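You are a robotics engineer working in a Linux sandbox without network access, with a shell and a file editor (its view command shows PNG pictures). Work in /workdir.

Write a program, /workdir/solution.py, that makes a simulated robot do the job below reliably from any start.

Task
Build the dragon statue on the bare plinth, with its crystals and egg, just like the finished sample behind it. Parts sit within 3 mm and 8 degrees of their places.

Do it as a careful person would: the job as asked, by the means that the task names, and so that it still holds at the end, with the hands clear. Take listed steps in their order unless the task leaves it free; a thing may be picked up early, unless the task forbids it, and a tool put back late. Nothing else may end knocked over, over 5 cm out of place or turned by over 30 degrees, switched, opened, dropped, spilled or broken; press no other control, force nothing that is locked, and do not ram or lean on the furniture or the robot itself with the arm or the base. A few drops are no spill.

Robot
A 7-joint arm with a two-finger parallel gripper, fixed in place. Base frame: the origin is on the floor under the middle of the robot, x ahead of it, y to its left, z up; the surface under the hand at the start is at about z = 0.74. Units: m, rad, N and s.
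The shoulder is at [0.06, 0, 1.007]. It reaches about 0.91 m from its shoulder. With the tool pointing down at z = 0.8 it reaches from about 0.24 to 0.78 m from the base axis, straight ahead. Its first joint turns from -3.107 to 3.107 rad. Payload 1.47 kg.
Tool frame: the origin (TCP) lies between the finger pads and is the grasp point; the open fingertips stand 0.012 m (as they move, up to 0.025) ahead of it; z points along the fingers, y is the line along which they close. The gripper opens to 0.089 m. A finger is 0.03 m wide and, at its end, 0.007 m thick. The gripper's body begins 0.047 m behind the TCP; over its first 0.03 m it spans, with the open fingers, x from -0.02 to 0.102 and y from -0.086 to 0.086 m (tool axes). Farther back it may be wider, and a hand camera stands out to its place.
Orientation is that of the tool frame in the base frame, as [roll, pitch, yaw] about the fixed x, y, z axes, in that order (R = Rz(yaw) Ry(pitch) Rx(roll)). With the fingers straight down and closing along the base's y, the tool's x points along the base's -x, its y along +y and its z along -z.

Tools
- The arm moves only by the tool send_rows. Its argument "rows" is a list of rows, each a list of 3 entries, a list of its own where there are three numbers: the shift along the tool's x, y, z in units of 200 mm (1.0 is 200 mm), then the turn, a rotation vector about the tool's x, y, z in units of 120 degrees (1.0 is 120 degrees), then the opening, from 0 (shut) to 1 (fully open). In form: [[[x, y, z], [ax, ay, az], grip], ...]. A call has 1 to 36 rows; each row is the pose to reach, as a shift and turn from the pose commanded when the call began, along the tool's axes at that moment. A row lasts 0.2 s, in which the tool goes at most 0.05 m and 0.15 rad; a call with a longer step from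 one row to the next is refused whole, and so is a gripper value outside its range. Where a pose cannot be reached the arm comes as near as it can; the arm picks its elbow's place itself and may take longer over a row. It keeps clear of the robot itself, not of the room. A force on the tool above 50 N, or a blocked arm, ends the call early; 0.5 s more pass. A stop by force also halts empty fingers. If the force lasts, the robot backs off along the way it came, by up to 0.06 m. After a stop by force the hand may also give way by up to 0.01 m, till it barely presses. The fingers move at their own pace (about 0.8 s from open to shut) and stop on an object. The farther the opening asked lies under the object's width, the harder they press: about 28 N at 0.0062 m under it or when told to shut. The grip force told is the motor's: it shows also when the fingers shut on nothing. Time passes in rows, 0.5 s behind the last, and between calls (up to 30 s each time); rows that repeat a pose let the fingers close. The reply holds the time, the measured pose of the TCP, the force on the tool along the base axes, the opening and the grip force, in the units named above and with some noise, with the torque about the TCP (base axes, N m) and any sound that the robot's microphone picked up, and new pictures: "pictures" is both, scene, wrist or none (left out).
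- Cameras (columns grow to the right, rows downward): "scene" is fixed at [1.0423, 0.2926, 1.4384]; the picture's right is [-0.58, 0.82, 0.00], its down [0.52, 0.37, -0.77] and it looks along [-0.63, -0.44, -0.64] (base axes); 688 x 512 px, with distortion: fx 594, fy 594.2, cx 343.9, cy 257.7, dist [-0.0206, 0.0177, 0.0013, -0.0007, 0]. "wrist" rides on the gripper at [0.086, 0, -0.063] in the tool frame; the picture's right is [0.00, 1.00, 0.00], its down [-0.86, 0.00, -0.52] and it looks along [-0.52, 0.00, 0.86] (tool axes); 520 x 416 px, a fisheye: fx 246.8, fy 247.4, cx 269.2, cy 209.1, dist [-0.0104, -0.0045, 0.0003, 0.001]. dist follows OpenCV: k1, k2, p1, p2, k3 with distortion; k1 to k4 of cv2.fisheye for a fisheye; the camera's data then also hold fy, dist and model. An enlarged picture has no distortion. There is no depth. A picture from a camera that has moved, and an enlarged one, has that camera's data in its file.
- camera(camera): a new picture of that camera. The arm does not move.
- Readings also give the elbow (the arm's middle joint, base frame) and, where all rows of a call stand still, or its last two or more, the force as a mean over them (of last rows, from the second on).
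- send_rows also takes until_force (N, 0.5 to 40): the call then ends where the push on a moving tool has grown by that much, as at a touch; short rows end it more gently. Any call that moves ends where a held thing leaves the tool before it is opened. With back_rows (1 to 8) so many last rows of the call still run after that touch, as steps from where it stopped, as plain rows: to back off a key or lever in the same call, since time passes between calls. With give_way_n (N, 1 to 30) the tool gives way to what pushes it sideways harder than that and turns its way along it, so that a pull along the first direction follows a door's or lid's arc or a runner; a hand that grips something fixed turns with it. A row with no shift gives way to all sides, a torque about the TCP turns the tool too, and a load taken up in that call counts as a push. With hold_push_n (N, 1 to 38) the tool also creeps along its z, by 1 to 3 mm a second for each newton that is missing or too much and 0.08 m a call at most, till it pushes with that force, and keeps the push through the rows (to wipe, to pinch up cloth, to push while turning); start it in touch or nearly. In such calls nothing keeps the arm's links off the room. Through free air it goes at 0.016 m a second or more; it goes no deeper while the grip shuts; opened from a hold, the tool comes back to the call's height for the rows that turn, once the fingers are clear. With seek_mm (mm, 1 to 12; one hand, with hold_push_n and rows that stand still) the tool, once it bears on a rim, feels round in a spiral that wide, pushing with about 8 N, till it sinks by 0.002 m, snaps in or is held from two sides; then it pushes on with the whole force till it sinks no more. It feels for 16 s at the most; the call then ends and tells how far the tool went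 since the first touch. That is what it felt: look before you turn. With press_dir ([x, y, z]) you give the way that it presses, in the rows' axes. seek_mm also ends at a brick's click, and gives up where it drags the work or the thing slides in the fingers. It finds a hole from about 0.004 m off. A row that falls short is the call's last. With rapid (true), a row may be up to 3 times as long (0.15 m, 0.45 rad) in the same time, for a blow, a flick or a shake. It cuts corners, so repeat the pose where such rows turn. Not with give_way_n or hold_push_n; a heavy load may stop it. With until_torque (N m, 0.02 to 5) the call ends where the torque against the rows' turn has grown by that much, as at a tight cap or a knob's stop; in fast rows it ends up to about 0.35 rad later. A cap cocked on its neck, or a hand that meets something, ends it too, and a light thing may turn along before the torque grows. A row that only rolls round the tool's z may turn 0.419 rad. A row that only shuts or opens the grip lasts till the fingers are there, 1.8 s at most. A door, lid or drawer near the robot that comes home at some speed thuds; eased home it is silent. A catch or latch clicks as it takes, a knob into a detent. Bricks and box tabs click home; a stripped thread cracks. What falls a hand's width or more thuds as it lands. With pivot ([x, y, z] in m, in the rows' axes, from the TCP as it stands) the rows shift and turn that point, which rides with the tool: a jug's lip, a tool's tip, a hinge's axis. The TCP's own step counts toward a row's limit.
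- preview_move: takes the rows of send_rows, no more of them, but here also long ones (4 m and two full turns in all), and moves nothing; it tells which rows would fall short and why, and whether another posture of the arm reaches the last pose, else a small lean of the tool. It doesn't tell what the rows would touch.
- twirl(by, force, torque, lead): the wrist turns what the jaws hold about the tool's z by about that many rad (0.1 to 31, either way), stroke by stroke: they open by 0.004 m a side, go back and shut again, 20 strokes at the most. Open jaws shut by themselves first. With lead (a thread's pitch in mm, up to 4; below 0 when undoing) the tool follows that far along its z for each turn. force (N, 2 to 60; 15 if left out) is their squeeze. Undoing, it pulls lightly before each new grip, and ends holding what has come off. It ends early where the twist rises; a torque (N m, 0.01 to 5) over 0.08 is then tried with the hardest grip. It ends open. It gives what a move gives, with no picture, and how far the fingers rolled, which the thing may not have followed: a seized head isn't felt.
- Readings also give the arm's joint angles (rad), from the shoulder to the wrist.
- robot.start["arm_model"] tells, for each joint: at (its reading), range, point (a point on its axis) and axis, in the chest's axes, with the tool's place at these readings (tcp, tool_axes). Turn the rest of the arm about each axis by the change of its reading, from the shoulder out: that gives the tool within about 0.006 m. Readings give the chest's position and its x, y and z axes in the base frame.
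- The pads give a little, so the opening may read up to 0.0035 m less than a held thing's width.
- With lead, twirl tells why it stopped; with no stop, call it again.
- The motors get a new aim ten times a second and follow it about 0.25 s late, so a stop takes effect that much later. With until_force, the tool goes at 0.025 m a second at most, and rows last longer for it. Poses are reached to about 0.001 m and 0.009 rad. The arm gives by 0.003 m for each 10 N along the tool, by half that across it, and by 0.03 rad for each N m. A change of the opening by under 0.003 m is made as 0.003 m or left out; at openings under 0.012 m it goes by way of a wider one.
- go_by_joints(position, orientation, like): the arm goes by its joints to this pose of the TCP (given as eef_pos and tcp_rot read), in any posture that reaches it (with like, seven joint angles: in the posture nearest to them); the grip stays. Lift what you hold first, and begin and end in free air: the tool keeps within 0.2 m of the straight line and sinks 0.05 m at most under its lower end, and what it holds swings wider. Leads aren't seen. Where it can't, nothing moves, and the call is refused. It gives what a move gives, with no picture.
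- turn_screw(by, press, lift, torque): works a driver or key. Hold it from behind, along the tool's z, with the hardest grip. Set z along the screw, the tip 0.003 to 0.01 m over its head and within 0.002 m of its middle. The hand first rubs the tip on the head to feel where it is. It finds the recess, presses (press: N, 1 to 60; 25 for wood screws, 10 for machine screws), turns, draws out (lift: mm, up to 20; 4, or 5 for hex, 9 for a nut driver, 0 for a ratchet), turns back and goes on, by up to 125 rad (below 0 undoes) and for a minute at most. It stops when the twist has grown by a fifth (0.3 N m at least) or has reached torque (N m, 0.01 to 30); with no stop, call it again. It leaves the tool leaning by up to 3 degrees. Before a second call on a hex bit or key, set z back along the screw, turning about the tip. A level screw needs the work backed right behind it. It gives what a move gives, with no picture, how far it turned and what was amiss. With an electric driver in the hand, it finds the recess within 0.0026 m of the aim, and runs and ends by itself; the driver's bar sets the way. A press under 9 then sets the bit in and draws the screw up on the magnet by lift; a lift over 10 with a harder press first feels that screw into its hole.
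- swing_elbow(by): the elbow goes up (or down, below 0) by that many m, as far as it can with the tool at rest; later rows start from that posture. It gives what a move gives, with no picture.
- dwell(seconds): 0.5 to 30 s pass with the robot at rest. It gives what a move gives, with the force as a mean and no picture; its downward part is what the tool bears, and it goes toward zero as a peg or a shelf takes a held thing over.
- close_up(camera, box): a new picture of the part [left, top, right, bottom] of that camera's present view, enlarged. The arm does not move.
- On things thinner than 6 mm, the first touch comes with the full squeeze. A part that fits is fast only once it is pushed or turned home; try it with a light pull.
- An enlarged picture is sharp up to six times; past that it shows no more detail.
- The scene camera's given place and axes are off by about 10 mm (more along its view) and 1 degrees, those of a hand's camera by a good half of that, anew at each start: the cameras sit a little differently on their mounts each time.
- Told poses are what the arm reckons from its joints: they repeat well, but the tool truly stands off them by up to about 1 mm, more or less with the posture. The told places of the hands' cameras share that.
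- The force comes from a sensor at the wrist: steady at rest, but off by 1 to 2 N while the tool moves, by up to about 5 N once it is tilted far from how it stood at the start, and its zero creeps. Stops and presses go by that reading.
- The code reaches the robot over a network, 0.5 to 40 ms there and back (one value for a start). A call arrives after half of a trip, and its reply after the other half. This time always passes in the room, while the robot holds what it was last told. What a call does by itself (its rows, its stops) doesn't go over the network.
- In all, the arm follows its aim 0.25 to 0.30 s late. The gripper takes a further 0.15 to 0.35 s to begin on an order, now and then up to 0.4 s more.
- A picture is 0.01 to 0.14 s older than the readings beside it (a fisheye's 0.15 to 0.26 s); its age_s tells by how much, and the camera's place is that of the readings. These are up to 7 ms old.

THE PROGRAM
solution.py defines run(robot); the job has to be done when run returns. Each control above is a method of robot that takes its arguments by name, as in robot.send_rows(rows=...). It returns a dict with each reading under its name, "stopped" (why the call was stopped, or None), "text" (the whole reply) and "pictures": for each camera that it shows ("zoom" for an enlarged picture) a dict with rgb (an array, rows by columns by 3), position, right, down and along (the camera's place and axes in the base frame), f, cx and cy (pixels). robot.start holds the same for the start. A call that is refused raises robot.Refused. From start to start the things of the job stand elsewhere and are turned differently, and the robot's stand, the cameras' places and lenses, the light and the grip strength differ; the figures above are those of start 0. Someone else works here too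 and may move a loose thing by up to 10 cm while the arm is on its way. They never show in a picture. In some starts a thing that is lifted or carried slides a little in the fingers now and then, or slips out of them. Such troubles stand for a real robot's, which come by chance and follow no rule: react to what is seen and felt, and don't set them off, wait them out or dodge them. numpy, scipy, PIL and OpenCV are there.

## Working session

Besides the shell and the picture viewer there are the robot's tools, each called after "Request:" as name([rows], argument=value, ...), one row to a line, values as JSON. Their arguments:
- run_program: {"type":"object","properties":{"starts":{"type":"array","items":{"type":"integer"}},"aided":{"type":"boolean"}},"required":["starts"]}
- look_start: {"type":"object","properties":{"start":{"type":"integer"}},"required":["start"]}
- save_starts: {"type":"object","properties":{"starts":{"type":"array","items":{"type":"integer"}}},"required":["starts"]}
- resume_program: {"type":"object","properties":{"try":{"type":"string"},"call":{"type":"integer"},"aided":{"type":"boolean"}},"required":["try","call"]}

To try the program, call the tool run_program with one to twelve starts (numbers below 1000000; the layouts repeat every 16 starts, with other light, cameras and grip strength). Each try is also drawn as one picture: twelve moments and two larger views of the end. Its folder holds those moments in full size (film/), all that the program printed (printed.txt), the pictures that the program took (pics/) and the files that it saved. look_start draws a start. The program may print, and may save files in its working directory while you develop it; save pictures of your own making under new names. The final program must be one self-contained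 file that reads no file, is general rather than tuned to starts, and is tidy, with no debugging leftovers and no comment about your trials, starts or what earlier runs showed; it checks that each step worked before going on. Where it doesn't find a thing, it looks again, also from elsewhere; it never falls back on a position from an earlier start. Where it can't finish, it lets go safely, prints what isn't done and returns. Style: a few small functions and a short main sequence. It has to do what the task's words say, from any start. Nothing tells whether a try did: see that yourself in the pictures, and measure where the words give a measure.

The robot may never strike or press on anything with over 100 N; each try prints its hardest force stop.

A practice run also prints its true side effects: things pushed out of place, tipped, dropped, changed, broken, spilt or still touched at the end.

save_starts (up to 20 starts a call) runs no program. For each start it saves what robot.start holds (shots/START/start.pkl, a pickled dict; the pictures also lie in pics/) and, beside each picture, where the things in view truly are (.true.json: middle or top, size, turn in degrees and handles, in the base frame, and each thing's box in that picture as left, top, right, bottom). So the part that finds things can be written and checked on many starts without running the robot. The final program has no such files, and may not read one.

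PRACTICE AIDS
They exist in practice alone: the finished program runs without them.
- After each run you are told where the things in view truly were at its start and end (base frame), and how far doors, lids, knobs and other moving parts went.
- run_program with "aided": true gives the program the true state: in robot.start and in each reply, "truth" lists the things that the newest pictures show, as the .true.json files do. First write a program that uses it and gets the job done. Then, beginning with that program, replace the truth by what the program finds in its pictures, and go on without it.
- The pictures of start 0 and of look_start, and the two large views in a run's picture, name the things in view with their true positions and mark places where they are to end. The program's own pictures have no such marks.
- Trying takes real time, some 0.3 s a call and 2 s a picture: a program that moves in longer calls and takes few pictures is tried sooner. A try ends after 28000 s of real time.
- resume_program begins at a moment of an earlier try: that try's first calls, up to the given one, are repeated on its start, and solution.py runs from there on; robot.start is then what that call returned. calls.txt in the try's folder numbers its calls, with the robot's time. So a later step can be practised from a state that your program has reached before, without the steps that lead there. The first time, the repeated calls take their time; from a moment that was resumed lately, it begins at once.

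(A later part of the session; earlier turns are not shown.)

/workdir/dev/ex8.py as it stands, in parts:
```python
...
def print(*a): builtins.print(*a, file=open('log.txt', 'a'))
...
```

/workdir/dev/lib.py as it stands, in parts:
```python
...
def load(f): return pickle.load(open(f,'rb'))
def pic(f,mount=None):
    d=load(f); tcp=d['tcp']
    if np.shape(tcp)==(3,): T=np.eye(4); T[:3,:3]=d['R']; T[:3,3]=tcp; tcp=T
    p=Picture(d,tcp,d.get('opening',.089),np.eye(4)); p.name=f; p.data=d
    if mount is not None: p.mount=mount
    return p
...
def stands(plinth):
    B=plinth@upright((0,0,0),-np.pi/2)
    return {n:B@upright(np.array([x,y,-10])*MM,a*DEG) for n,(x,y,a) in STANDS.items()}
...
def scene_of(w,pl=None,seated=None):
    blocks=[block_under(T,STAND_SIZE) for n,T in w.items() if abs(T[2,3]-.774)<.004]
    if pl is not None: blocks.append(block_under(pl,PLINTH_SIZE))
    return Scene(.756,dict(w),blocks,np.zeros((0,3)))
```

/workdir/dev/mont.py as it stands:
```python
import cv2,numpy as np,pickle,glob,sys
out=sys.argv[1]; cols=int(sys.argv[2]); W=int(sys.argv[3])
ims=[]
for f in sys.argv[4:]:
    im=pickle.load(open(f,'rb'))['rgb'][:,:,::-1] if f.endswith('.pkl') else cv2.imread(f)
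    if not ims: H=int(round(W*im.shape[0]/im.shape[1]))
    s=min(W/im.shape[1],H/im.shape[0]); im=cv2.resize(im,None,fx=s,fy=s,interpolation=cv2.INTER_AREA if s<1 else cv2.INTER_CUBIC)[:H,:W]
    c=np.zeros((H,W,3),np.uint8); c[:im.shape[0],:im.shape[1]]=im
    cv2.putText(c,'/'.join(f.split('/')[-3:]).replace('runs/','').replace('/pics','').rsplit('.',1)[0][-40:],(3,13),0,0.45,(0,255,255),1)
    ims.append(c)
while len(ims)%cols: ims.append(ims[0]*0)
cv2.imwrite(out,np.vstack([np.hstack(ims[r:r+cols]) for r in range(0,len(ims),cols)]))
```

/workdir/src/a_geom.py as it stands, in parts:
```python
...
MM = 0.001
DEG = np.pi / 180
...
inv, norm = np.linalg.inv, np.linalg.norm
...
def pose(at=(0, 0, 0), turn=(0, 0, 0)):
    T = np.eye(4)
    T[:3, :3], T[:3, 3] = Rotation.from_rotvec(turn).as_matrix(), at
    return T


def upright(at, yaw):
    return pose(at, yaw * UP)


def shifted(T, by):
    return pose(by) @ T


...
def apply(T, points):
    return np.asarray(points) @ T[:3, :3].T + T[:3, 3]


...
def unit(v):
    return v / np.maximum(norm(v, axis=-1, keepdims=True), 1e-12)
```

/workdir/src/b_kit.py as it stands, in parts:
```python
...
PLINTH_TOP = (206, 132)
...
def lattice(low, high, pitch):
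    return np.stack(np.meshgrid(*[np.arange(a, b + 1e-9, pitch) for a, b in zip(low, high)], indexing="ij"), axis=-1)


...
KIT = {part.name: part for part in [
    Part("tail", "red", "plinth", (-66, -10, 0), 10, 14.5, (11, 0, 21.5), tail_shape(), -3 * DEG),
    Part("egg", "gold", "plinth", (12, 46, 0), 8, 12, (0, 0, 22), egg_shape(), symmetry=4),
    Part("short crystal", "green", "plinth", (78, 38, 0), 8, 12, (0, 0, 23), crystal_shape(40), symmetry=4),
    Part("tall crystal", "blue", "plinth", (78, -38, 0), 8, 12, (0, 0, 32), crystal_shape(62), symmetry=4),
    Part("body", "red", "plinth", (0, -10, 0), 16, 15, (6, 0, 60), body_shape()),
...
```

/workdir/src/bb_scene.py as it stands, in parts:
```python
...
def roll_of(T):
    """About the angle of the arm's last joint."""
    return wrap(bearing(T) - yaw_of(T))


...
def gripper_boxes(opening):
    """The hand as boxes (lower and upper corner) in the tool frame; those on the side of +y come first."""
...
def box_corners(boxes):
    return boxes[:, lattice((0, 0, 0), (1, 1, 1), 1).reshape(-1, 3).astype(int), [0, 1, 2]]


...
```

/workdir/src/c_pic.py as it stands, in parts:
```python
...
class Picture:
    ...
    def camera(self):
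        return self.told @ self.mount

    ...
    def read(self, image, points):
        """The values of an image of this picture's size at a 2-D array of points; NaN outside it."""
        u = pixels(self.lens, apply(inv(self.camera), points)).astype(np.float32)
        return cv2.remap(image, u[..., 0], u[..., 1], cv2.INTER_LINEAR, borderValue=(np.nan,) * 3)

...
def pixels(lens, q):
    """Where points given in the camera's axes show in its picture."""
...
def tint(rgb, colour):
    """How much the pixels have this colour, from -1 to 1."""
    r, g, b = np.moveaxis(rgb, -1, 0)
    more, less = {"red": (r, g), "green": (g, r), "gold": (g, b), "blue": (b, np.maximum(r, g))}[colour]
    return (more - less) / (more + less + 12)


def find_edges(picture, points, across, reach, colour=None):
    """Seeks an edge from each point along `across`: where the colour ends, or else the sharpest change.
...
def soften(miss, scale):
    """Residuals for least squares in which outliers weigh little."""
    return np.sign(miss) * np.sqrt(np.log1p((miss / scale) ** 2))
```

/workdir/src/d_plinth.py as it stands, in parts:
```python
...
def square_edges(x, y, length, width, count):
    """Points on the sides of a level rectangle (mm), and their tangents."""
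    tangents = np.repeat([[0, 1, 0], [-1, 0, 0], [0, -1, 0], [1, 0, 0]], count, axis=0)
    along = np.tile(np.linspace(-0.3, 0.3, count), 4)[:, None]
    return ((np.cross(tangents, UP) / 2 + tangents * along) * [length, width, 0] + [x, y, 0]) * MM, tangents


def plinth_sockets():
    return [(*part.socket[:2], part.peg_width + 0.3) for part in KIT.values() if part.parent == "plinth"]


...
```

Request:
run_program(starts=[32,33,34,35,36,37,38,39], aided=true)

```text
start 32: the program ran to its end; ended at 98 s after 59 calls; force stops 0; side effects: none; picture: runs/014_start32/film.png
truly, at the start (base frame, m): dragon body middle [0.535, 0.062, 0.803], turned -90.0 degrees; dragon tail middle [0.533, -0.319, 0.793], turned -90.0 degrees; tall crystal middle [0.53, -0.43, 0.799], turned -90.0 degrees; short crystal middle [0.63, 0.15, 0.788], turned -90.0 degrees; dragon egg middle [0.53, 0.155, 0.785], turned -90.0 degrees; right dragon wing middle [0.711, -0.346, 0.817], turned -90.0 degrees; left dragon wing middle [0.714, 0.084, 0.817], turned -90.0 degrees; dragon neck middle [0.628, -0.41, 0.792], turned 0.0 degrees; dragon head middle [0.62, 0.045, 0.79], turned -90.0 degrees; bare dragon plinth middle [0.64, -0.14, 0.77], turned -90.0 degrees; figurine board middle [0.62, -0.14, 0.764], turned -90.0 degrees
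truly, at the end (base frame, m): dragon body middle [0.535, 0.062, 0.803], turned -90.0 degrees; dragon tail middle [0.533, -0.319, 0.793], turned -90.0 degrees; short crystal middle [0.63, 0.15, 0.788], turned -90.0 degrees; dragon egg middle [0.53, 0.155, 0.785], turned -90.0 degrees; right dragon wing middle [0.711, -0.346, 0.817], turned -90.0 degrees; left dragon wing middle [0.714, 0.084, 0.817], turned -90.0 degrees; dragon head middle [0.62, 0.045, 0.79], turned -90.0 degrees; bare dragon plinth middle [0.64, -0.14, 0.77], turned -90.0 degrees; figurine board middle [0.62, -0.14, 0.764], turned -90.0 degrees; sample dragon statue middle [0.908, 0.025, 0.841], turned -105.0 degrees
truly, parts that move: reel deck zero button slides from 0 (shut) to 2 (open) mm: -0 at the start, -0 to -0 on the way, -0 at the end; reel deck stop button slides from 0 (shut) to 2 (open) mm: -0 at the start, -0 to -0 on the way, -0 at the end

start 33: the program ran to its end; ended at 96 s after 59 calls; force stops 0; side effects: none; picture: runs/014_start33/film.png
truly, at the start (base frame, m): dragon body middle [0.485, 0.012, 0.803], turned -90.0 degrees; dragon tail middle [0.483, -0.369, 0.793], turned -90.0 degrees; tall crystal middle [0.48, -0.48, 0.799], turned -90.0 degrees; short crystal middle [0.58, 0.1, 0.788], turned -90.0 degrees; dragon egg middle [0.48, 0.105, 0.785], turned -90.0 degrees; right dragon wing middle [0.661, -0.396, 0.817], turned -90.0 degrees; left dragon wing middle [0.663, 0.034, 0.817], turned -90.0 degrees; dragon neck middle [0.578, -0.46, 0.792], turned 0.0 degrees; dragon head middle [0.57, -0.005, 0.79], turned -90.0 degrees; bare dragon plinth middle [0.59, -0.19, 0.77], turned -90.0 degrees; figurine board middle [0.57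, -0.19, 0.764], turned -90.0 degrees
truly, at the end (base frame, m): dragon body middle [0.485, 0.012, 0.803], turned -90.0 degrees; dragon tail middle [0.483, -0.369, 0.793], turned -90.0 degrees; tall crystal middle [0.48, -0.48, 0.799], turned -90.0 degrees; short crystal middle [0.58, 0.1, 0.788], turned -90.0 degrees; dragon egg middle [0.48, 0.105, 0.785], turned -90.0 degrees; right dragon wing middle [0.661, -0.396, 0.817], turned -90.0 degrees; left dragon wing middle [0.663, 0.034, 0.817], turned -90.0 degrees; dragon neck middle [0.578, -0.46, 0.792], turned 0.0 degrees; dragon head middle [0.57, -0.005, 0.79], turned -90.0 degrees; red patch plug middle [0.738, 0.214, 0.747], turned 180.0 degrees; green patch plug middle [0.777, 0.214, 0.747], turned -180.0 degrees; sample dragon statue middle [0.853, -0.076, 0.841], turned -80.0 degrees; red patch plug middle [0.652, 0.214, 0.747], turned 180.0 degrees; green patch plug middle [0.863, 0.214, 0.747], turned 180.0 degrees; red patch lead middle [0.695, 0.32, 0.743]; green patch lead middle [0.82, 0.32, 0.743]

start 34: the program ran to its end; ended at 89 s after 58 calls; force stops 0; side effects: none; picture: runs/014_start34/film.png
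truly, at the start (base frame, m): dragon body middle [0.535, 0.012, 0.803], turned -90.0 degrees; dragon tail middle [0.533, -0.369, 0.793], turned -90.0 degrees; tall crystal middle [0.53, -0.48, 0.799], turned -90.0 degrees; short crystal middle [0.63, 0.1, 0.788], turned -90.0 degrees; dragon egg middle [0.53, 0.105, 0.785], turned -90.0 degrees; right dragon wing middle [0.712, -0.396, 0.817], turned -90.0 degrees; left dragon wing middle [0.713, 0.034, 0.817], turned -90.0 degrees; dragon neck middle [0.628, -0.46, 0.792], turned 0.0 degrees; dragon head middle [0.62, -0.004, 0.79], turned -90.0 degrees; bare dragon plinth middle [0.64, -0.19, 0.77], turned -90.0 degrees; figurine board middle [0.62, -0.19, 0.764], turned -90.0 degrees
truly, at the end (base frame, m): dragon body middle [0.535, 0.012, 0.803], turned -90.0 degrees; dragon tail middle [0.533, -0.369, 0.793], turned -90.0 degrees; tall crystal middle [0.53, -0.48, 0.799], turned -90.0 degrees; short crystal middle [0.63, 0.1, 0.788], turned -90.0 degrees; dragon egg middle [0.53, 0.105, 0.785], turned -90.0 degrees; right dragon wing middle [0.712, -0.396, 0.817], turned -90.0 degrees; left dragon wing middle [0.713, 0.034, 0.817], turned -90.0 degrees; dragon neck middle [0.628, -0.46, 0.792], turned 0.0 degrees; dragon head middle [0.62, -0.004, 0.79], turned -90.0 degrees; sample dragon statue middle [0.88, -0.1, 0.841], turned -90.0 degrees; bare dragon plinth middle [0.64, -0.19, 0.77], turned -90.0 degrees; red patch plug middle [0.702, 0.214, 0.747], turned -180.0 degrees; red patch plug middle [0.788, 0.214, 0.747], turned 180.0 degrees; figurine board middle [0.62, -0.19, 0.764], turned -90.0 degrees; green patch plug middle [0.827, 0.214, 0.747], turned -180.0 degrees; green patch plug middle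 [0.913, 0.214, 0.747], turned 180.0 degrees
truly, parts that move: reel deck zero button slides from 0 (shut) to 2 (open) mm: -0 at the start, -0 to -0 on the way, -0 at the end; reel deck stop button slides from 0 (shut) to 2 (open) mm: -0 at the start, -0 to -0 on the way, -0 at the end

start 35: the program ran to its end; ended at 98 s after 60 calls; force stops 0; side effects: none; picture: runs/014_start35/film.png
truly, at the start (base frame, m): dragon body middle [0.485, 0.112, 0.803], turned -90.0 degrees; dragon tail middle [0.483, -0.269, 0.793], turned -90.0 degrees; tall crystal middle [0.48, -0.38, 0.799], turned -90.0 degrees; short crystal middle [0.58, 0.2, 0.788], turned -90.0 degrees; dragon egg middle [0.48, 0.205, 0.785], turned -90.0 degrees; right dragon wing middle [0.661, -0.296, 0.817], turned -90.0 degrees; left dragon wing middle [0.664, 0.134, 0.817], turned -90.0 degrees; dragon neck middle [0.578, -0.36, 0.792], turned 0.0 degrees; dragon head middle [0.57, 0.095, 0.79], turned -90.0 degrees; bare dragon plinth middle [0.59, -0.09, 0.77], turned -90.0 degrees; figurine board middle [0.57, -0.09, 0.764], turned -90.0 degrees
truly, at the end (base frame, m): dragon body middle [0.485, 0.112, 0.803], turned -90.0 degrees; dragon tail middle [0.483, -0.269, 0.793], turned -90.0 degrees; tall crystal middle [0.48, -0.38, 0.799], turned -90.0 degrees; short crystal middle [0.58, 0.2, 0.788], turned -90.0 degrees; dragon egg middle [0.48, 0.205, 0.785], turned -90.0 degrees; right dragon wing middle [0.661, -0.296, 0.817], turned -90.0 degrees; left dragon wing middle [0.664, 0.134, 0.817], turned -90.0 degrees; dragon neck middle [0.578, -0.36, 0.792], turned 0.0 degrees; dragon head middle [0.57, 0.095, 0.79], turned -90.0 degrees;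 sample dragon statue middle [0.847, 0.069, 0.841], turned -81.0 degrees; bare dragon plinth middle [0.59, -0.09, 0.77], turned -90.0 degrees; red patch plug middle [0.652, 0.314, 0.747], turned 180.0 degrees; figurine board middle [0.57, -0.09, 0.764], turned -90.0 degrees; red patch plug middle [0.738, 0.314, 0.747], turned 180.0 degrees; green patch plug middle [0.777, 0.314, 0.747], turned -180.0 degrees; green patch plug middle [0.863, 0.314, 0.747], turned 180.0 degrees
truly, parts that move: reel deck wind button slides from 0 (shut) to 2 (open) mm: -0 at the start, -0 to -0 on the way, -0 at the end; reel deck rewind button slides from 0 (shut) to 2 (open) mm: -0 at the start, -0 to -0 on the way, -0 at the end; reel deck play button slides from 0 (shut) to 2 (open) mm: -0 at the start, -0 to -0 on the way, -0 at the end; reel deck stop button slides from 0 (shut) to 2 (open) mm: -0 at the start, -0 to -0 on the way, -0 at the end; reel deck zero button slides from 0 (shut) to 2 (open) mm: -0 at the start, -0 to -0 on the way, -0 at the end

start 36: the program ran to its end; ended at 93 s after 58 calls; force stops 0; side effects: none; picture: runs/014_start36/film.png
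truly, at the start (base frame, m): dragon body middle [0.435, 0.062, 0.803], turned -90.0 degrees; dragon tail middle [0.433, -0.319, 0.793], turned -90.0 degrees; tall crystal middle [0.43, -0.43, 0.799], turned -90.0 degrees; short crystal middle [0.53, 0.15, 0.788], turned -90.0 degrees; dragon egg middle [0.43, 0.155, 0.785], turned -90.0 degrees; right dragon wing middle [0.611, -0.346, 0.817], turned -90.0 degrees; left dragon wing middle [0.614, 0.084, 0.817], turned -90.0 degrees; dragon neck middle [0.528, -0.41, 0.792], turned 0.0 degrees; dragon head middle [0.52, 0.046, 0.79], turned -90.0 degrees; bare dragon plinth middle [0.54, -0.14, 0.77], turned -90.0 degrees; figurine board middle [0.52, -0.14, 0.764], turned -90.0 degrees
truly, at the end (base frame, m): dragon body middle [0.435, 0.062, 0.803], turned -90.0 degrees; dragon tail middle [0.433, -0.319, 0.793], turned -90.0 degrees; tall crystal middle [0.43, -0.43, 0.799], turned -90.0 degrees; short crystal middle [0.53, 0.15, 0.788], turned -90.0 degrees; dragon egg middle [0.43, 0.155, 0.785], turned -90.0 degrees; right dragon wing middle [0.611, -0.346, 0.817], turned -90.0 degrees; left dragon wing middle [0.614, 0.084, 0.817], turned -90.0 degrees; dragon neck middle [0.528, -0.41, 0.792], turned 0.0 degrees; dragon head middle [0.52, 0.046, 0.79], turned -90.0 degrees; bare dragon plinth middle [0.54, -0.14, 0.77], turned -90.0 degrees; figurine board middle [0.52, -0.14, 0.764], turned -90.0 degrees; sample dragon statue middle [0.786, -0.042, 0.841], turned -84.0 degrees
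truly, parts that move: reel deck wind button slides from 0 (shut) to 2 (open) mm: -0 at the start, -0 to -0 on the way, -0 at the end; reel deck rewind button slides from 0 (shut) to 2 (open) mm: -0 at the start, -0 to -0 on the way, -0 at the end; reel deck play button slides from 0 (shut) to 2 (open) mm: -0 at the start, -0 to -0 on the way, -0 at the end; reel deck stop button slides from 0 (shut) to 2 (open) mm: -0 at the start, -0 to -0 on the way, -0 at the end; reel deck zero button slides from 0 (shut) to 2 (open) mm: -0 at the start, -0 to -0 on the way, -0 at the end

start 37: the program ran to its end; ended at 91 s after 58 calls; force stops 0; side effects: none; picture: runs/014_start37/film.png
truly, at the start (base frame, m): dragon body middle [0.535, 0.012, 0.803], turned -90.0 degrees; dragon tail middle [0.533, -0.369, 0.793], turned -90.0 degrees; tall crystal middle [0.53, -0.48, 0.799], turned -90.0 degrees; short crystal middle [0.63, 0.1, 0.788], turned -90.0 degrees; dragon egg middle [0.53, 0.105, 0.785], turned -90.0 degrees; right dragon wing middle [0.712, -0.396, 0.817], turned -90.0 degrees; left dragon wing middle [0.713, 0.034, 0.817], turned -90.0 degrees; dragon neck middle [0.628, -0.46, 0.792], turned 0.0 degrees; dragon head middle [0.62, -0.004, 0.79], turned -90.0 degrees
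truly, at the end (base frame, m): dragon body middle [0.535, 0.012, 0.803], turned -90.0 degrees; dragon tail middle [0.533, -0.369, 0.793], turned -90.0 degrees; tall crystal middle [0.53, -0.48, 0.799], turned -90.0 degrees; short crystal middle [0.63, 0.1, 0.788], turned -90.0 degrees; dragon egg middle [0.53, 0.105, 0.785], turned -90.0 degrees; right dragon wing middle [0.712, -0.396, 0.817], turned -90.0 degrees; left dragon wing middle [0.713, 0.034, 0.817], turned -90.0 degrees; dragon neck middle [0.628, -0.46, 0.792], turned 0.0 degrees; dragon head middle [0.62, -0.004, 0.79], turned -90.0 degrees; sample dragon statue middle [0.904, -0.05, 0.841], turned -83.0 degrees; bare dragon plinth middle [0.64, -0.19, 0.77], turned -90.0 degrees; red patch plug middle [0.702, 0.214, 0.747], turned -180.0 degrees; red patch plug middle [0.788, 0.214, 0.747], turned 180.0 degrees; figurine board middle [0.62, -0.19, 0.764], turned -90.0 degrees; green patch plug middle [0.827, 0.214, 0.747], turned -180.0 degrees; green patch plug middle [0.913, 0.214, 0.747], turned 180.0 degrees
truly, parts that move: reel deck zero button slides from 0 (shut) to 2 (open) mm: -0 at the start, -0 to -0 on the way, -0 at the end; reel deck stop button slides from 0 (shut) to 2 (open) mm: -0 at the start, -0 to -0 on the way, -0 at the end; reel deck play button slides from 0 (shut) to 2 (open) mm: -0 at the start, -0 to -0 on the way, -0 at the end

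start 38: the program ran to its end; ended at 96 s after 59 calls; force stops 0; side effects: none; picture: runs/014_start38/film.png
truly, at the start (base frame, m): dragon body middle [0.485, 0.012, 0.803], turned -90.0 degrees; dragon tail middle [0.483, -0.369, 0.793], turned -90.0 degrees; tall crystal middle [0.48, -0.48, 0.799], turned -90.0 degrees; short crystal middle [0.58, 0.1, 0.788], turned -90.0 degrees; dragon egg middle [0.48, 0.105, 0.785], turned -90.0 degrees; right dragon wing middle [0.661, -0.396, 0.817], turned -90.0 degrees; left dragon wing middle [0.663, 0.034, 0.817], turned -90.0 degrees; dragon neck middle [0.578, -0.46, 0.792], turned 0.0 degrees; dragon head middle [0.57, -0.005, 0.79], turned -90.0 degrees; reel deck rewind button middle [0.39, 0.475, 0.894], slid to -0.0 (shut 0.0, open 0.002); reel deck wind button middle [0.432, 0.475, 0.894], slid to -0.0 (shut 0.0, open 0.002); reel deck play button middle [0.474, 0.475, 0.894], slid to -0.0 (shut 0.0, open 0.002); reel deck stop button middle [0.516, 0.475, 0.894], slid to -0.0 (shut 0.0, open 0.002); reel deck zero button middle [0.558, 0.475, 0.894], slid to -0.0 (shut 0.0, open 0.002); red patch plug middle [0.652, 0.214, 0.747], turned 180.0 degrees
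truly, at the end (base frame, m): dragon body middle [0.485, 0.012, 0.803], turned -90.0 degrees; dragon tail middle [0.483, -0.369, 0.793], turned -90.0 degrees; tall crystal middle [0.48, -0.48, 0.799], turned -90.0 degrees; short crystal middle [0.58, 0.1, 0.788], turned -90.0 degrees; dragon egg middle [0.48, 0.105, 0.785], turned -90.0 degrees; right dragon wing middle [0.661, -0.396, 0.817], turned -90.0 degrees; left dragon wing middle [0.663, 0.034, 0.817], turned -90.0 degrees; dragon neck middle [0.578, -0.46, 0.792], turned 0.0 degrees; dragon head middle [0.57, -0.005, 0.79], turned -90.0 degrees; sample dragon statue middle [0.836, -0.032, 0.841], turned -92.0 degrees; red patch plug middle [0.738, 0.214, 0.747], turned 180.0 degrees; green patch plug middle [0.777, 0.214, 0.747], turned -180.0 degrees; red patch plug middle [0.652, 0.214, 0.747], turned 180.0 degrees; green patch plug middle [0.863, 0.214, 0.747], turned 180.0 degrees; red patch lead middle [0.695, 0.32, 0.743]; green patch lead middle [0.82, 0.32, 0.743]
truly, parts that move: reel deck rewind button slides from 0 (shut) to 2 (open) mm: -0 at the start, -0 to -0 on the way, -0 at the end; reel deck wind button slides from 0 (shut) to 2 (open) mm: -0 at the start, -0 to -0 on the way, -0 at the end; reel deck play button slides from 0 (shut) to 2 (open) mm: -0 at the start, -0 to -0 on the way, -0 at the end; reel deck stop button slides from 0 (shut) to 2 (open) mm: -0 at the start, -0 to -0 on the way, -0 at the end; reel deck zero button slides from 0 (shut) to 2 (open) mm: -0 at the start, -0 to -0 on the way, -0 at the end

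start 39: the program ran to its end; ended at 92 s after 59 calls; force stops 0; side effects: none; picture: runs/014_start39/film.png
truly, at the start (base frame, m): dragon body middle [0.535, 0.012, 0.803], turned -90.0 degrees; dragon tail middle [0.533, -0.369, 0.793], turned -90.0 degrees; tall crystal middle [0.53, -0.48, 0.799], turned -90.0 degrees; short crystal middle [0.63, 0.1, 0.788], turned -90.0 degrees; dragon egg middle [0.53, 0.105, 0.785], turned -90.0 degrees; right dragon wing middle [0.711, -0.396, 0.817], turned -90.0 degrees; left dragon wing middle [0.713, 0.034, 0.817], turned -90.0 degrees; dragon neck middle [0.628, -0.46, 0.792], turned 0.0 degrees; dragon head middle [0.62, -0.005, 0.79], turned -90.0 degrees; reel deck rewind button middle [0.44, 0.475, 0.894], slid to -0.0 (shut 0.0, open 0.002); reel deck wind button middle [0.482, 0.475, 0.894], slid to -0.0 (shut 0.0, open 0.002); reel deck play button middle [0.524, 0.475, 0.894], slid to -0.0 (shut 0.0, open 0.002); reel deck stop button middle [0.566, 0.475, 0.894], slid to -0.0 (shut 0.0, open 0.002); reel deck zero button middle [0.608, 0.475, 0.894], slid to -0.0 (shut 0.0, open 0.002); reel deck speed knob middle [0.195, 0.475, 0.9], turned to 0.0 degrees (shut 0.0, open 60.0); red patch plug middle [0.702, 0.214, 0.747], turned 180.0 degrees
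truly, at the end (base frame, m): dragon body middle [0.535, 0.012, 0.803], turned -90.0 degrees; dragon tail middle [0.533, -0.369, 0.793], turned -90.0 degrees; tall crystal middle [0.53, -0.48, 0.799], turned -90.0 degrees; short crystal middle [0.63, 0.1, 0.788], turned -90.0 degrees; dragon egg middle [0.53, 0.105, 0.785], turned -90.0 degrees; right dragon wing middle [0.711, -0.396, 0.817], turned -90.0 degrees; left dragon wing middle [0.713, 0.034, 0.817], turned -90.0 degrees; dragon neck middle [0.628, -0.46, 0.792], turned 0.0 degrees; dragon head middle [0.62, -0.005, 0.79], turned -90.0 degrees; bare dragon plinth middle [0.64, -0.19, 0.77], turned -90.0 degrees; figurine board middle [0.62, -0.19, 0.764], turned -90.0 degrees; sample dragon statue middle [0.901, -0.017, 0.841], turned -93.0 degrees
truly, parts that move: reel deck rewind button slides from 0 (shut) to 2 (open) mm: -0 at the start, -0 to -0 on the way, -0 at the end; reel deck wind button slides from 0 (shut) to 2 (open) mm: -0 at the start, -0 to -0 on the way, -0 at the end; reel deck play button slides from 0 (shut) to 2 (open) mm: -0 at the start, -0 to -0 on the way, -0 at the end; reel deck stop button slides from 0 (shut) to 2 (open) mm: -0 at the start, -0 to -0 on the way, -0 at the end; reel deck zero button slides from 0 (shut) to 2 (open) mm: -0 at the start, -0 to -0 on the way, -0 at the end; reel deck speed knob turns from 0 (shut) to 60 (open) degrees: 0 at the start, 0 to 0 on the way, 0 at the end
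```

```bash
cd /workdir; for d in runs/014*; do cat $d/log.txt | grep -v "first\|done"; done; python3 - <<'E'
s=open('/workdir/dev/lib.py').read()
s=s.replace("d=load(f); tcp=d['tcp']","d=load(f); tcp=d['tcp']\n    if d['rgb'].ndim<3: d['rgb']=cv2.imdecode(d['rgb'],1)\n    if mount is None: mount=d.get('mount')")
open('/workdir/dev/lib.py','w').write(s)
s=open('/workdir/dev/mont.py').read()
s=s.replace("    im=pickle.load(open(f,'rb'))['rgb'][:,:,::-1] if f.endswith('.pkl') else cv2.imread(f)","    im=pickle.load(open(f,'rb'))['rgb'] if f.endswith('.pkl') else cv2.imread(f)[:,:,::-1]\n    im=(cv2.imdecode(im,1) if im.ndim<3 else im)[:,:,::-1]")
open('/workdir/dev/mont.py','w').write(s)
E
python3 dev/mont.py v/a.png 4 400 runs/014_start33/p0{01,02,08,09,10,11,12,13,14,15,16,18}.pkl
```

```text
   7.6 match_plinth 0.68 [ 643. -139.  784.] 90.0 (0.1s)
  31.6 calibrate [ 639.5 -140.5  782.9] 89.87 mount [-1.9 -1.5  2.8] [-0.2  0.3  0.5] share 1.00 (0.8s)
   7.0 match_plinth 0.68 [ 598. -184.  784.] 90.0 (0.1s)
  35.6 calibrate [ 591.2 -191.1  783.5] 89.94 mount [10.6  1.3 -2.3] [-0.7 -0.4  0.1] share 0.97 (0.8s)
   7.0 match_plinth 0.57 [ 634. -184.  784.] 90.0 (0.1s)
  31.2 calibrate [ 639.4 -187.8  782.5] 90.36 mount [ -2.   -2.6 -11.3] [-0.   0.5  0. ] share 0.95 (1.0s)
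   7.0 match_plinth 0.74 [598. -94. 784.] 90.0 (0.1s)
  36.0 calibrate [590.5 -91.  781.9] 89.84 mount [ 2.   3.5 15. ] [ 0.  -0.8  0.1] share 0.99 (0.8s)
   7.0 match_plinth 0.66 [ 547. -136.  784.] 90.0 (0.1s)
  33.9 calibrate [ 540.8 -140.4  783.4] 90.01 mount [7.1 5.3 1.4] [ 0.3 -0.2 -0.5] share 1.00 (0.8s)
   7.0 match_plinth 0.64 [ 631. -196.  784.] 90.0 (0.1s)
  33.6 calibrate [ 639.3 -190.2  783.5] 90.22 mount [-6.2 -4.4 -5.6] [ 0.4 -0.1 -0.4] share 1.00 (0.8s)
   7.6 match_plinth 0.68 [ 586. -193.  784.] 90.0 (0.1s)
  36.0 calibrate [ 590.2 -190.   783.3] 90.03 mount [-0.2 -2.8  1.8] [ 0.4 -0.4 -0.1] share 1.00 (0.8s)
   7.6 match_plinth 0.64 [ 646. -196.  784.] 90.0 (0.1s)
  33.4 calibrate [ 639.9 -191.   784.9] 89.91 mount [0.4 3.8 5.7] [-0.2 -0.4 -0.3] share 0.99 (0.8s)
```

View /workdir/v/a.png

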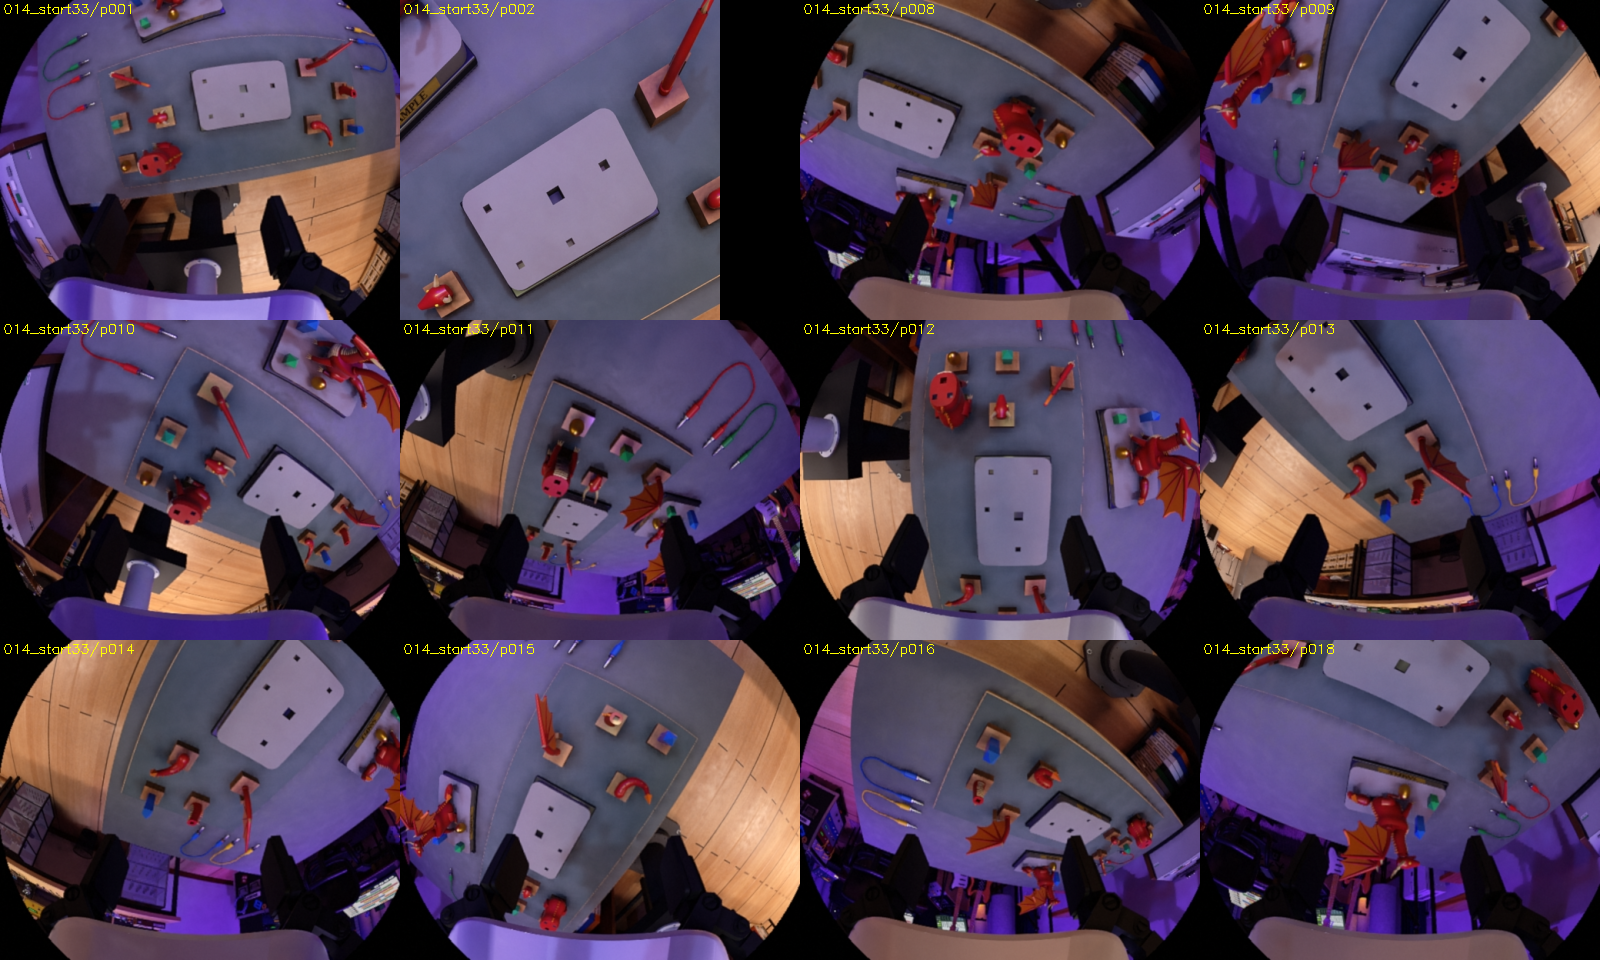

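```bash
cd /workdir; cat > dev/t16.py <<'E'
from lib import *
edges = [square_edges(0, 0, *PLINTH_TOP, 9)] + [square_edges(x, y, size, size, 3) for x, y, size in plinth_sockets()]
points, tangents = (np.vstack(g) for g in zip(*edges))
for run in sorted(glob.glob('runs/014*')):
    pl,m=load(run+'/cal.pkl'); pics=[pic(f'{run}/p{k:03d}.pkl',m) for k in range(2,8)]
    true=upright(np.r_[np.round(pl[:2,3],2),.784],90*DEG)
    print(run, (pl-true)[:3,3]/MM)
    for p in pics:
        T=pl
        for reach in (2,1.2):
            P=apply(T,points); ac=unit(np.cross(tangents@T[:3,:3].T,P-p.eye)); f,ok=find_edges(p,P,ac,reach*MM)
            def un(x): return pose(turn=(0,0,0))@shifted(pl@upright((0,0,0),x[3]),p.camera[:3,:3]@x[:3])
            r=least_squares(lambda x:soften(((apply(un(x),points)-f)*ac).sum(1)[ok],.3*MM),np.zeros(4),x_scale=.01); T=un(r.x)
        e=((apply(T,points)-f)*ac).sum(1)/MM; s=unit(p.eye-pl[:3,3])
        if '34' in run or '35' in run: print('   az %4d zen %2d roll %4d d %.2f'%(np.arctan2(s[1],s[0])/DEG,np.arccos(s[2])/DEG,roll_of(p.tcp)/DEG,norm(p.eye-pl[:3,3])),'cam-frame shift',r.x[:3]/MM,'yaw %.2f'%(r.x[3]/DEG),'sides',np.array([np.median(e[k*9:k*9+9]) for k in range(4)]),'sock rms %.2f'%np.median(abs(e[36:])))
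E
python3 dev/t16.py; python3 dev/mont.py v/a.png 3 520 runs/014_start34/p00{2,3,4,5,6,7}.pkl
```

```text
runs/014_start32 [-0.47 -0.54 -1.05]
runs/014_start33 [ 1.16 -1.11 -0.52]
runs/014_start34 [-0.6   2.17 -1.46]
   az  176 zen 19 roll  -24 d 0.35 cam-frame shift [-0.05  0.1  -0.14] yaw -0.09 sides [-0.04  0.03  0.08 -0.01] sock rms 0.07
   az   33 zen 25 roll  -43 d 0.35 cam-frame shift [ 0.08  0.13 -0.04] yaw 0.06 sides [ 0.09  0.04 -0.03  0.09] sock rms 0.08
   az   92 zen 26 roll -102 d 0.35 cam-frame shift [ 0.06 -0.21  0.84] yaw 0.04 sides [ 0.09  0.05 -0.19  0.11] sock rms 0.09
   az  120 zen 46 roll -124 d 0.40 cam-frame shift [-0.19 -0.65  1.65] yaw -0.07 sides [ 0.12  0.11 -0.09  0.06] sock rms 0.10
   az  -60 zen 24 roll   38 d 0.35 cam-frame shift [ 0.16 -0.31 -0.33] yaw 0.00 sides [ 0.03  0.12 -0.05  0.09] sock rms 0.06
   az -120 zen 45 roll   85 d 0.39 cam-frame shift [ 0.11  0.34 -0.51] yaw -0.06 sides [ 0.1  -0.07  0.1  -0.13] sock rms 0.07
runs/014_start35 [ 0.47 -1.03 -2.07]
   az  -30 zen 25 roll   18 d 0.33 cam-frame shift [-0.17 -0.06 -0.07] yaw -0.01 sides [0.01 0.02 0.03 0.06] sock rms 0.06
   az  -88 zen 44 roll   63 d 0.37 cam-frame shift [0.19 0.23 0.23] yaw -0.08 sides [-0.01  0.03  0.05  0.01] sock rms 0.05
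   az  118 zen 20 roll   66 d 0.33 cam-frame shift [ 0.05  0.18 -0.27] yaw 0.04 sides [ 0.28  0.05 -0.04  0.04] sock rms 0.07
   az -148 zen 43 roll  125 d 0.36 cam-frame shift [-0.05 -0.24  0.29] yaw -0.02 sides [ 0.01  0.03  0.06 -0.04] sock rms 0.06
   az   87 zen 43 roll  -81 d 0.36 cam-frame shift [ 0.1  -0.08 -0.01] yaw 0.01 sides [0.06 0.04 0.03 0.05] sock rms 0.05
   az  149 zen 43 roll -151 d 0.36 cam-frame shift [-0.21  0.18 -0.01] yaw 0.01 sides [ 0.08  0.03  0.02 -0.03] sock rms 0.07
runs/014_start36 [ 0.79 -0.37 -0.56]
runs/014_start37 [-0.65 -0.25 -0.53]
runs/014_start38 [ 0.23 -0.01 -0.65]
runs/014_start39 [-0.12 -0.96  0.91]
```

View /workdir/v/a.png

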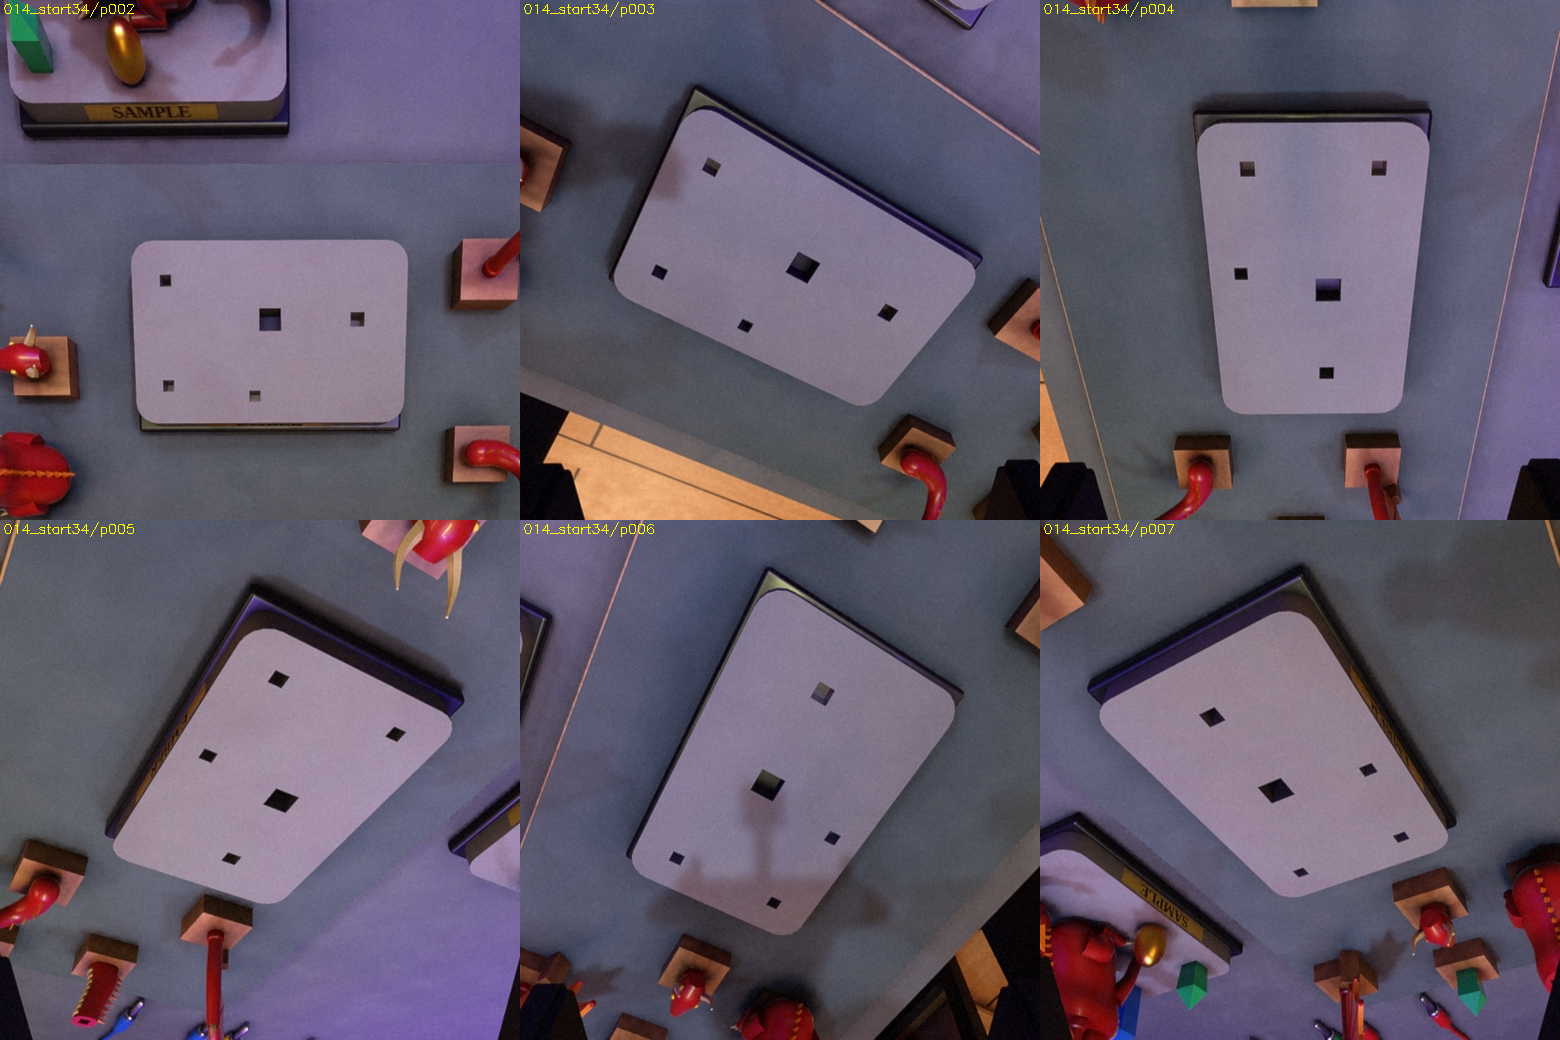

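```bash
cd /workdir; cat > dev/t17.py <<'E'
from lib import *
def masks(p,sc):
    lab=np.zeros(p.rgb.shape[:2],np.uint8); C=inv(p.camera)
    def poly(P,v): cv2.fillConvexPoly(lab,cv2.convexHull((pixels(p.lens,apply(C,P))*8).astype(np.int32)),v,shift=3)
    B=sc.blocks[-1][0]
    g=lattice((-.34,-.14,-.028),(.34,.18,-.028),.001).reshape(-1,3); u=pixels(p.lens,apply(C@B,g)).round().astype(int); ok=(u>=0).all(1)&(u<[520,416]).all(1); lab[u[ok,1],u[ok,0]]=1
    lab=cv2.morphologyEx(lab,cv2.MORPH_CLOSE,np.ones((3,3)))
    for T,b in sc.blocks[:-1]: poly(apply(T,box_corners(b)[0]),2)
    for k,(n,T) in sorted(enumerate(sc.poses.items()),key=lambda a:-norm(a[1][1][:3,3]-p.eye)):
        for q in KIT[n].skin[:-1]: poly(apply(T,q),10+k)
    for b in box_corners(gripper_boxes(.089))[[0,1,2,3,4,5,10,11,12,13,14,15]]: poly(apply(p.tcp,b),0)
    yy,xx=np.indices(lab.shape); lab[np.hypot(xx-260,yy-208)>250]=0
    return lab
def tint2(rgb,c):
    r,g,b=np.moveaxis(rgb,-1,0)
    if c=='red2': more,less=r,np.maximum(g,b)
    elif c=='gold2': return np.minimum(tint(rgb,'gold'),.9-2*tint(rgb,'red'))
    else: return tint(rgb,c)
    return (more-less)/(more+less+12)
for run in sorted(glob.glob('runs/014*')):
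    pl,m=load(run+'/cal.pkl'); sc=scene_of(stands(pl),pl); pics=[pic(f'{run}/p{k:03d}.pkl',m) for k in range(8,18)]
    labs=[masks(p,sc) for p in pics]; names=list(sc.poses)
    def vals(ids,c): return np.concatenate([tint2(p.rgb,c)[cv2.erode(np.isin(l,ids).astype(np.uint8),np.ones((3,3)))>0] for p,l in zip(pics,labs)])
    out=run[-7:]
    for c in ('red','red2','gold','green','blue'):
        own=[10+k for k,n in enumerate(names) if KIT[n].colour==c.strip('2')]
        out+=' | %s own %s st %s bd %s'%(c,(100*np.percentile(vals(own,c),[10,50])).astype(int),(100*np.percentile(vals([2],c),[50,95])).astype(int),(100*np.percentile(vals([1],c),[50,99])).astype(int))
    print(out)
E
python3 dev/t17.py
```

```text
start32 | red own [33 53] st [17 26] bd [-4  7] | red2 own [24 47] st [16 26] bd [-13   3] | gold own [ 9 36] st [ 5 17] bd [-10   1] | green own [ 6 40] st [-17  -8] bd [4 9] | blue own [16 34] st [-22  -4] bd [ 9 17]
start33 | red own [39 57] st [22 32] bd [ 0 11] | red2 own [31 51] st [21 31] bd [-10   6] | gold own [11 37] st [ 5 17] bd [-10  -1] | green own [-1 39] st [-22 -12] bd [0 5] | blue own [20 37] st [-26  -7] bd [ 9 19]
start34 | red own [32 56] st [22 32] bd [ 0 12] | red2 own [27 52] st [21 32] bd [-5 10] | gold own [18 41] st [10 24] bd [-6  4] | green own [ 0 37] st [-22 -13] bd [0 4] | blue own [ 9 32] st [-31 -13] bd [ 4 13]
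start35 | red own [26 51] st [17 27] bd [-3  8] | red2 own [20 45] st [16 27] bd [-12   3] | gold own [13 38] st [ 4 18] bd [-10   0] | green own [ 3 41] st [-17  -9] bd [3 7] | blue own [25 37] st [-21  -4] bd [ 9 18]
start36 | red own [38 58] st [25 35] bd [ 3 15] | red2 own [34 53] st [24 35] bd [-2 10] | gold own [16 41] st [10 23] bd [-6  4] | green own [-4 38] st [-25 -17] bd [-3  1] | blue own [22 37] st [-34 -18] bd [ 2 14]
start37 | red own [38 57] st [21 30] bd [ 0 10] | red2 own [30 52] st [20 30] bd [-8  7] | gold own [16 42] st [ 8 24] bd [-7  2] | green own [11 43] st [-21 -13] bd [0 5] | blue own [15 33] st [-28 -11] bd [ 6 14]
start38 | red own [36 55] st [18 28] bd [-3  7] | red2 own [29 49] st [17 27] bd [-12   3] | gold own [15 41] st [ 7 20] bd [-9  0] | green own [ 3 42] st [-18  -9] bd [3 8] | blue own [17 35] st [-24  -7] bd [ 8 18]
start39 | red own [36 56] st [20 29] bd [-1  9] | red2 own [30 52] st [19 29] bd [-6  6] | gold own [17 46] st [11 26] bd [-5  5] | green own [ 7 41] st [-20 -12] bd [1 6] | blue own [13 32] st [-29 -14] bd [ 4 11]
```

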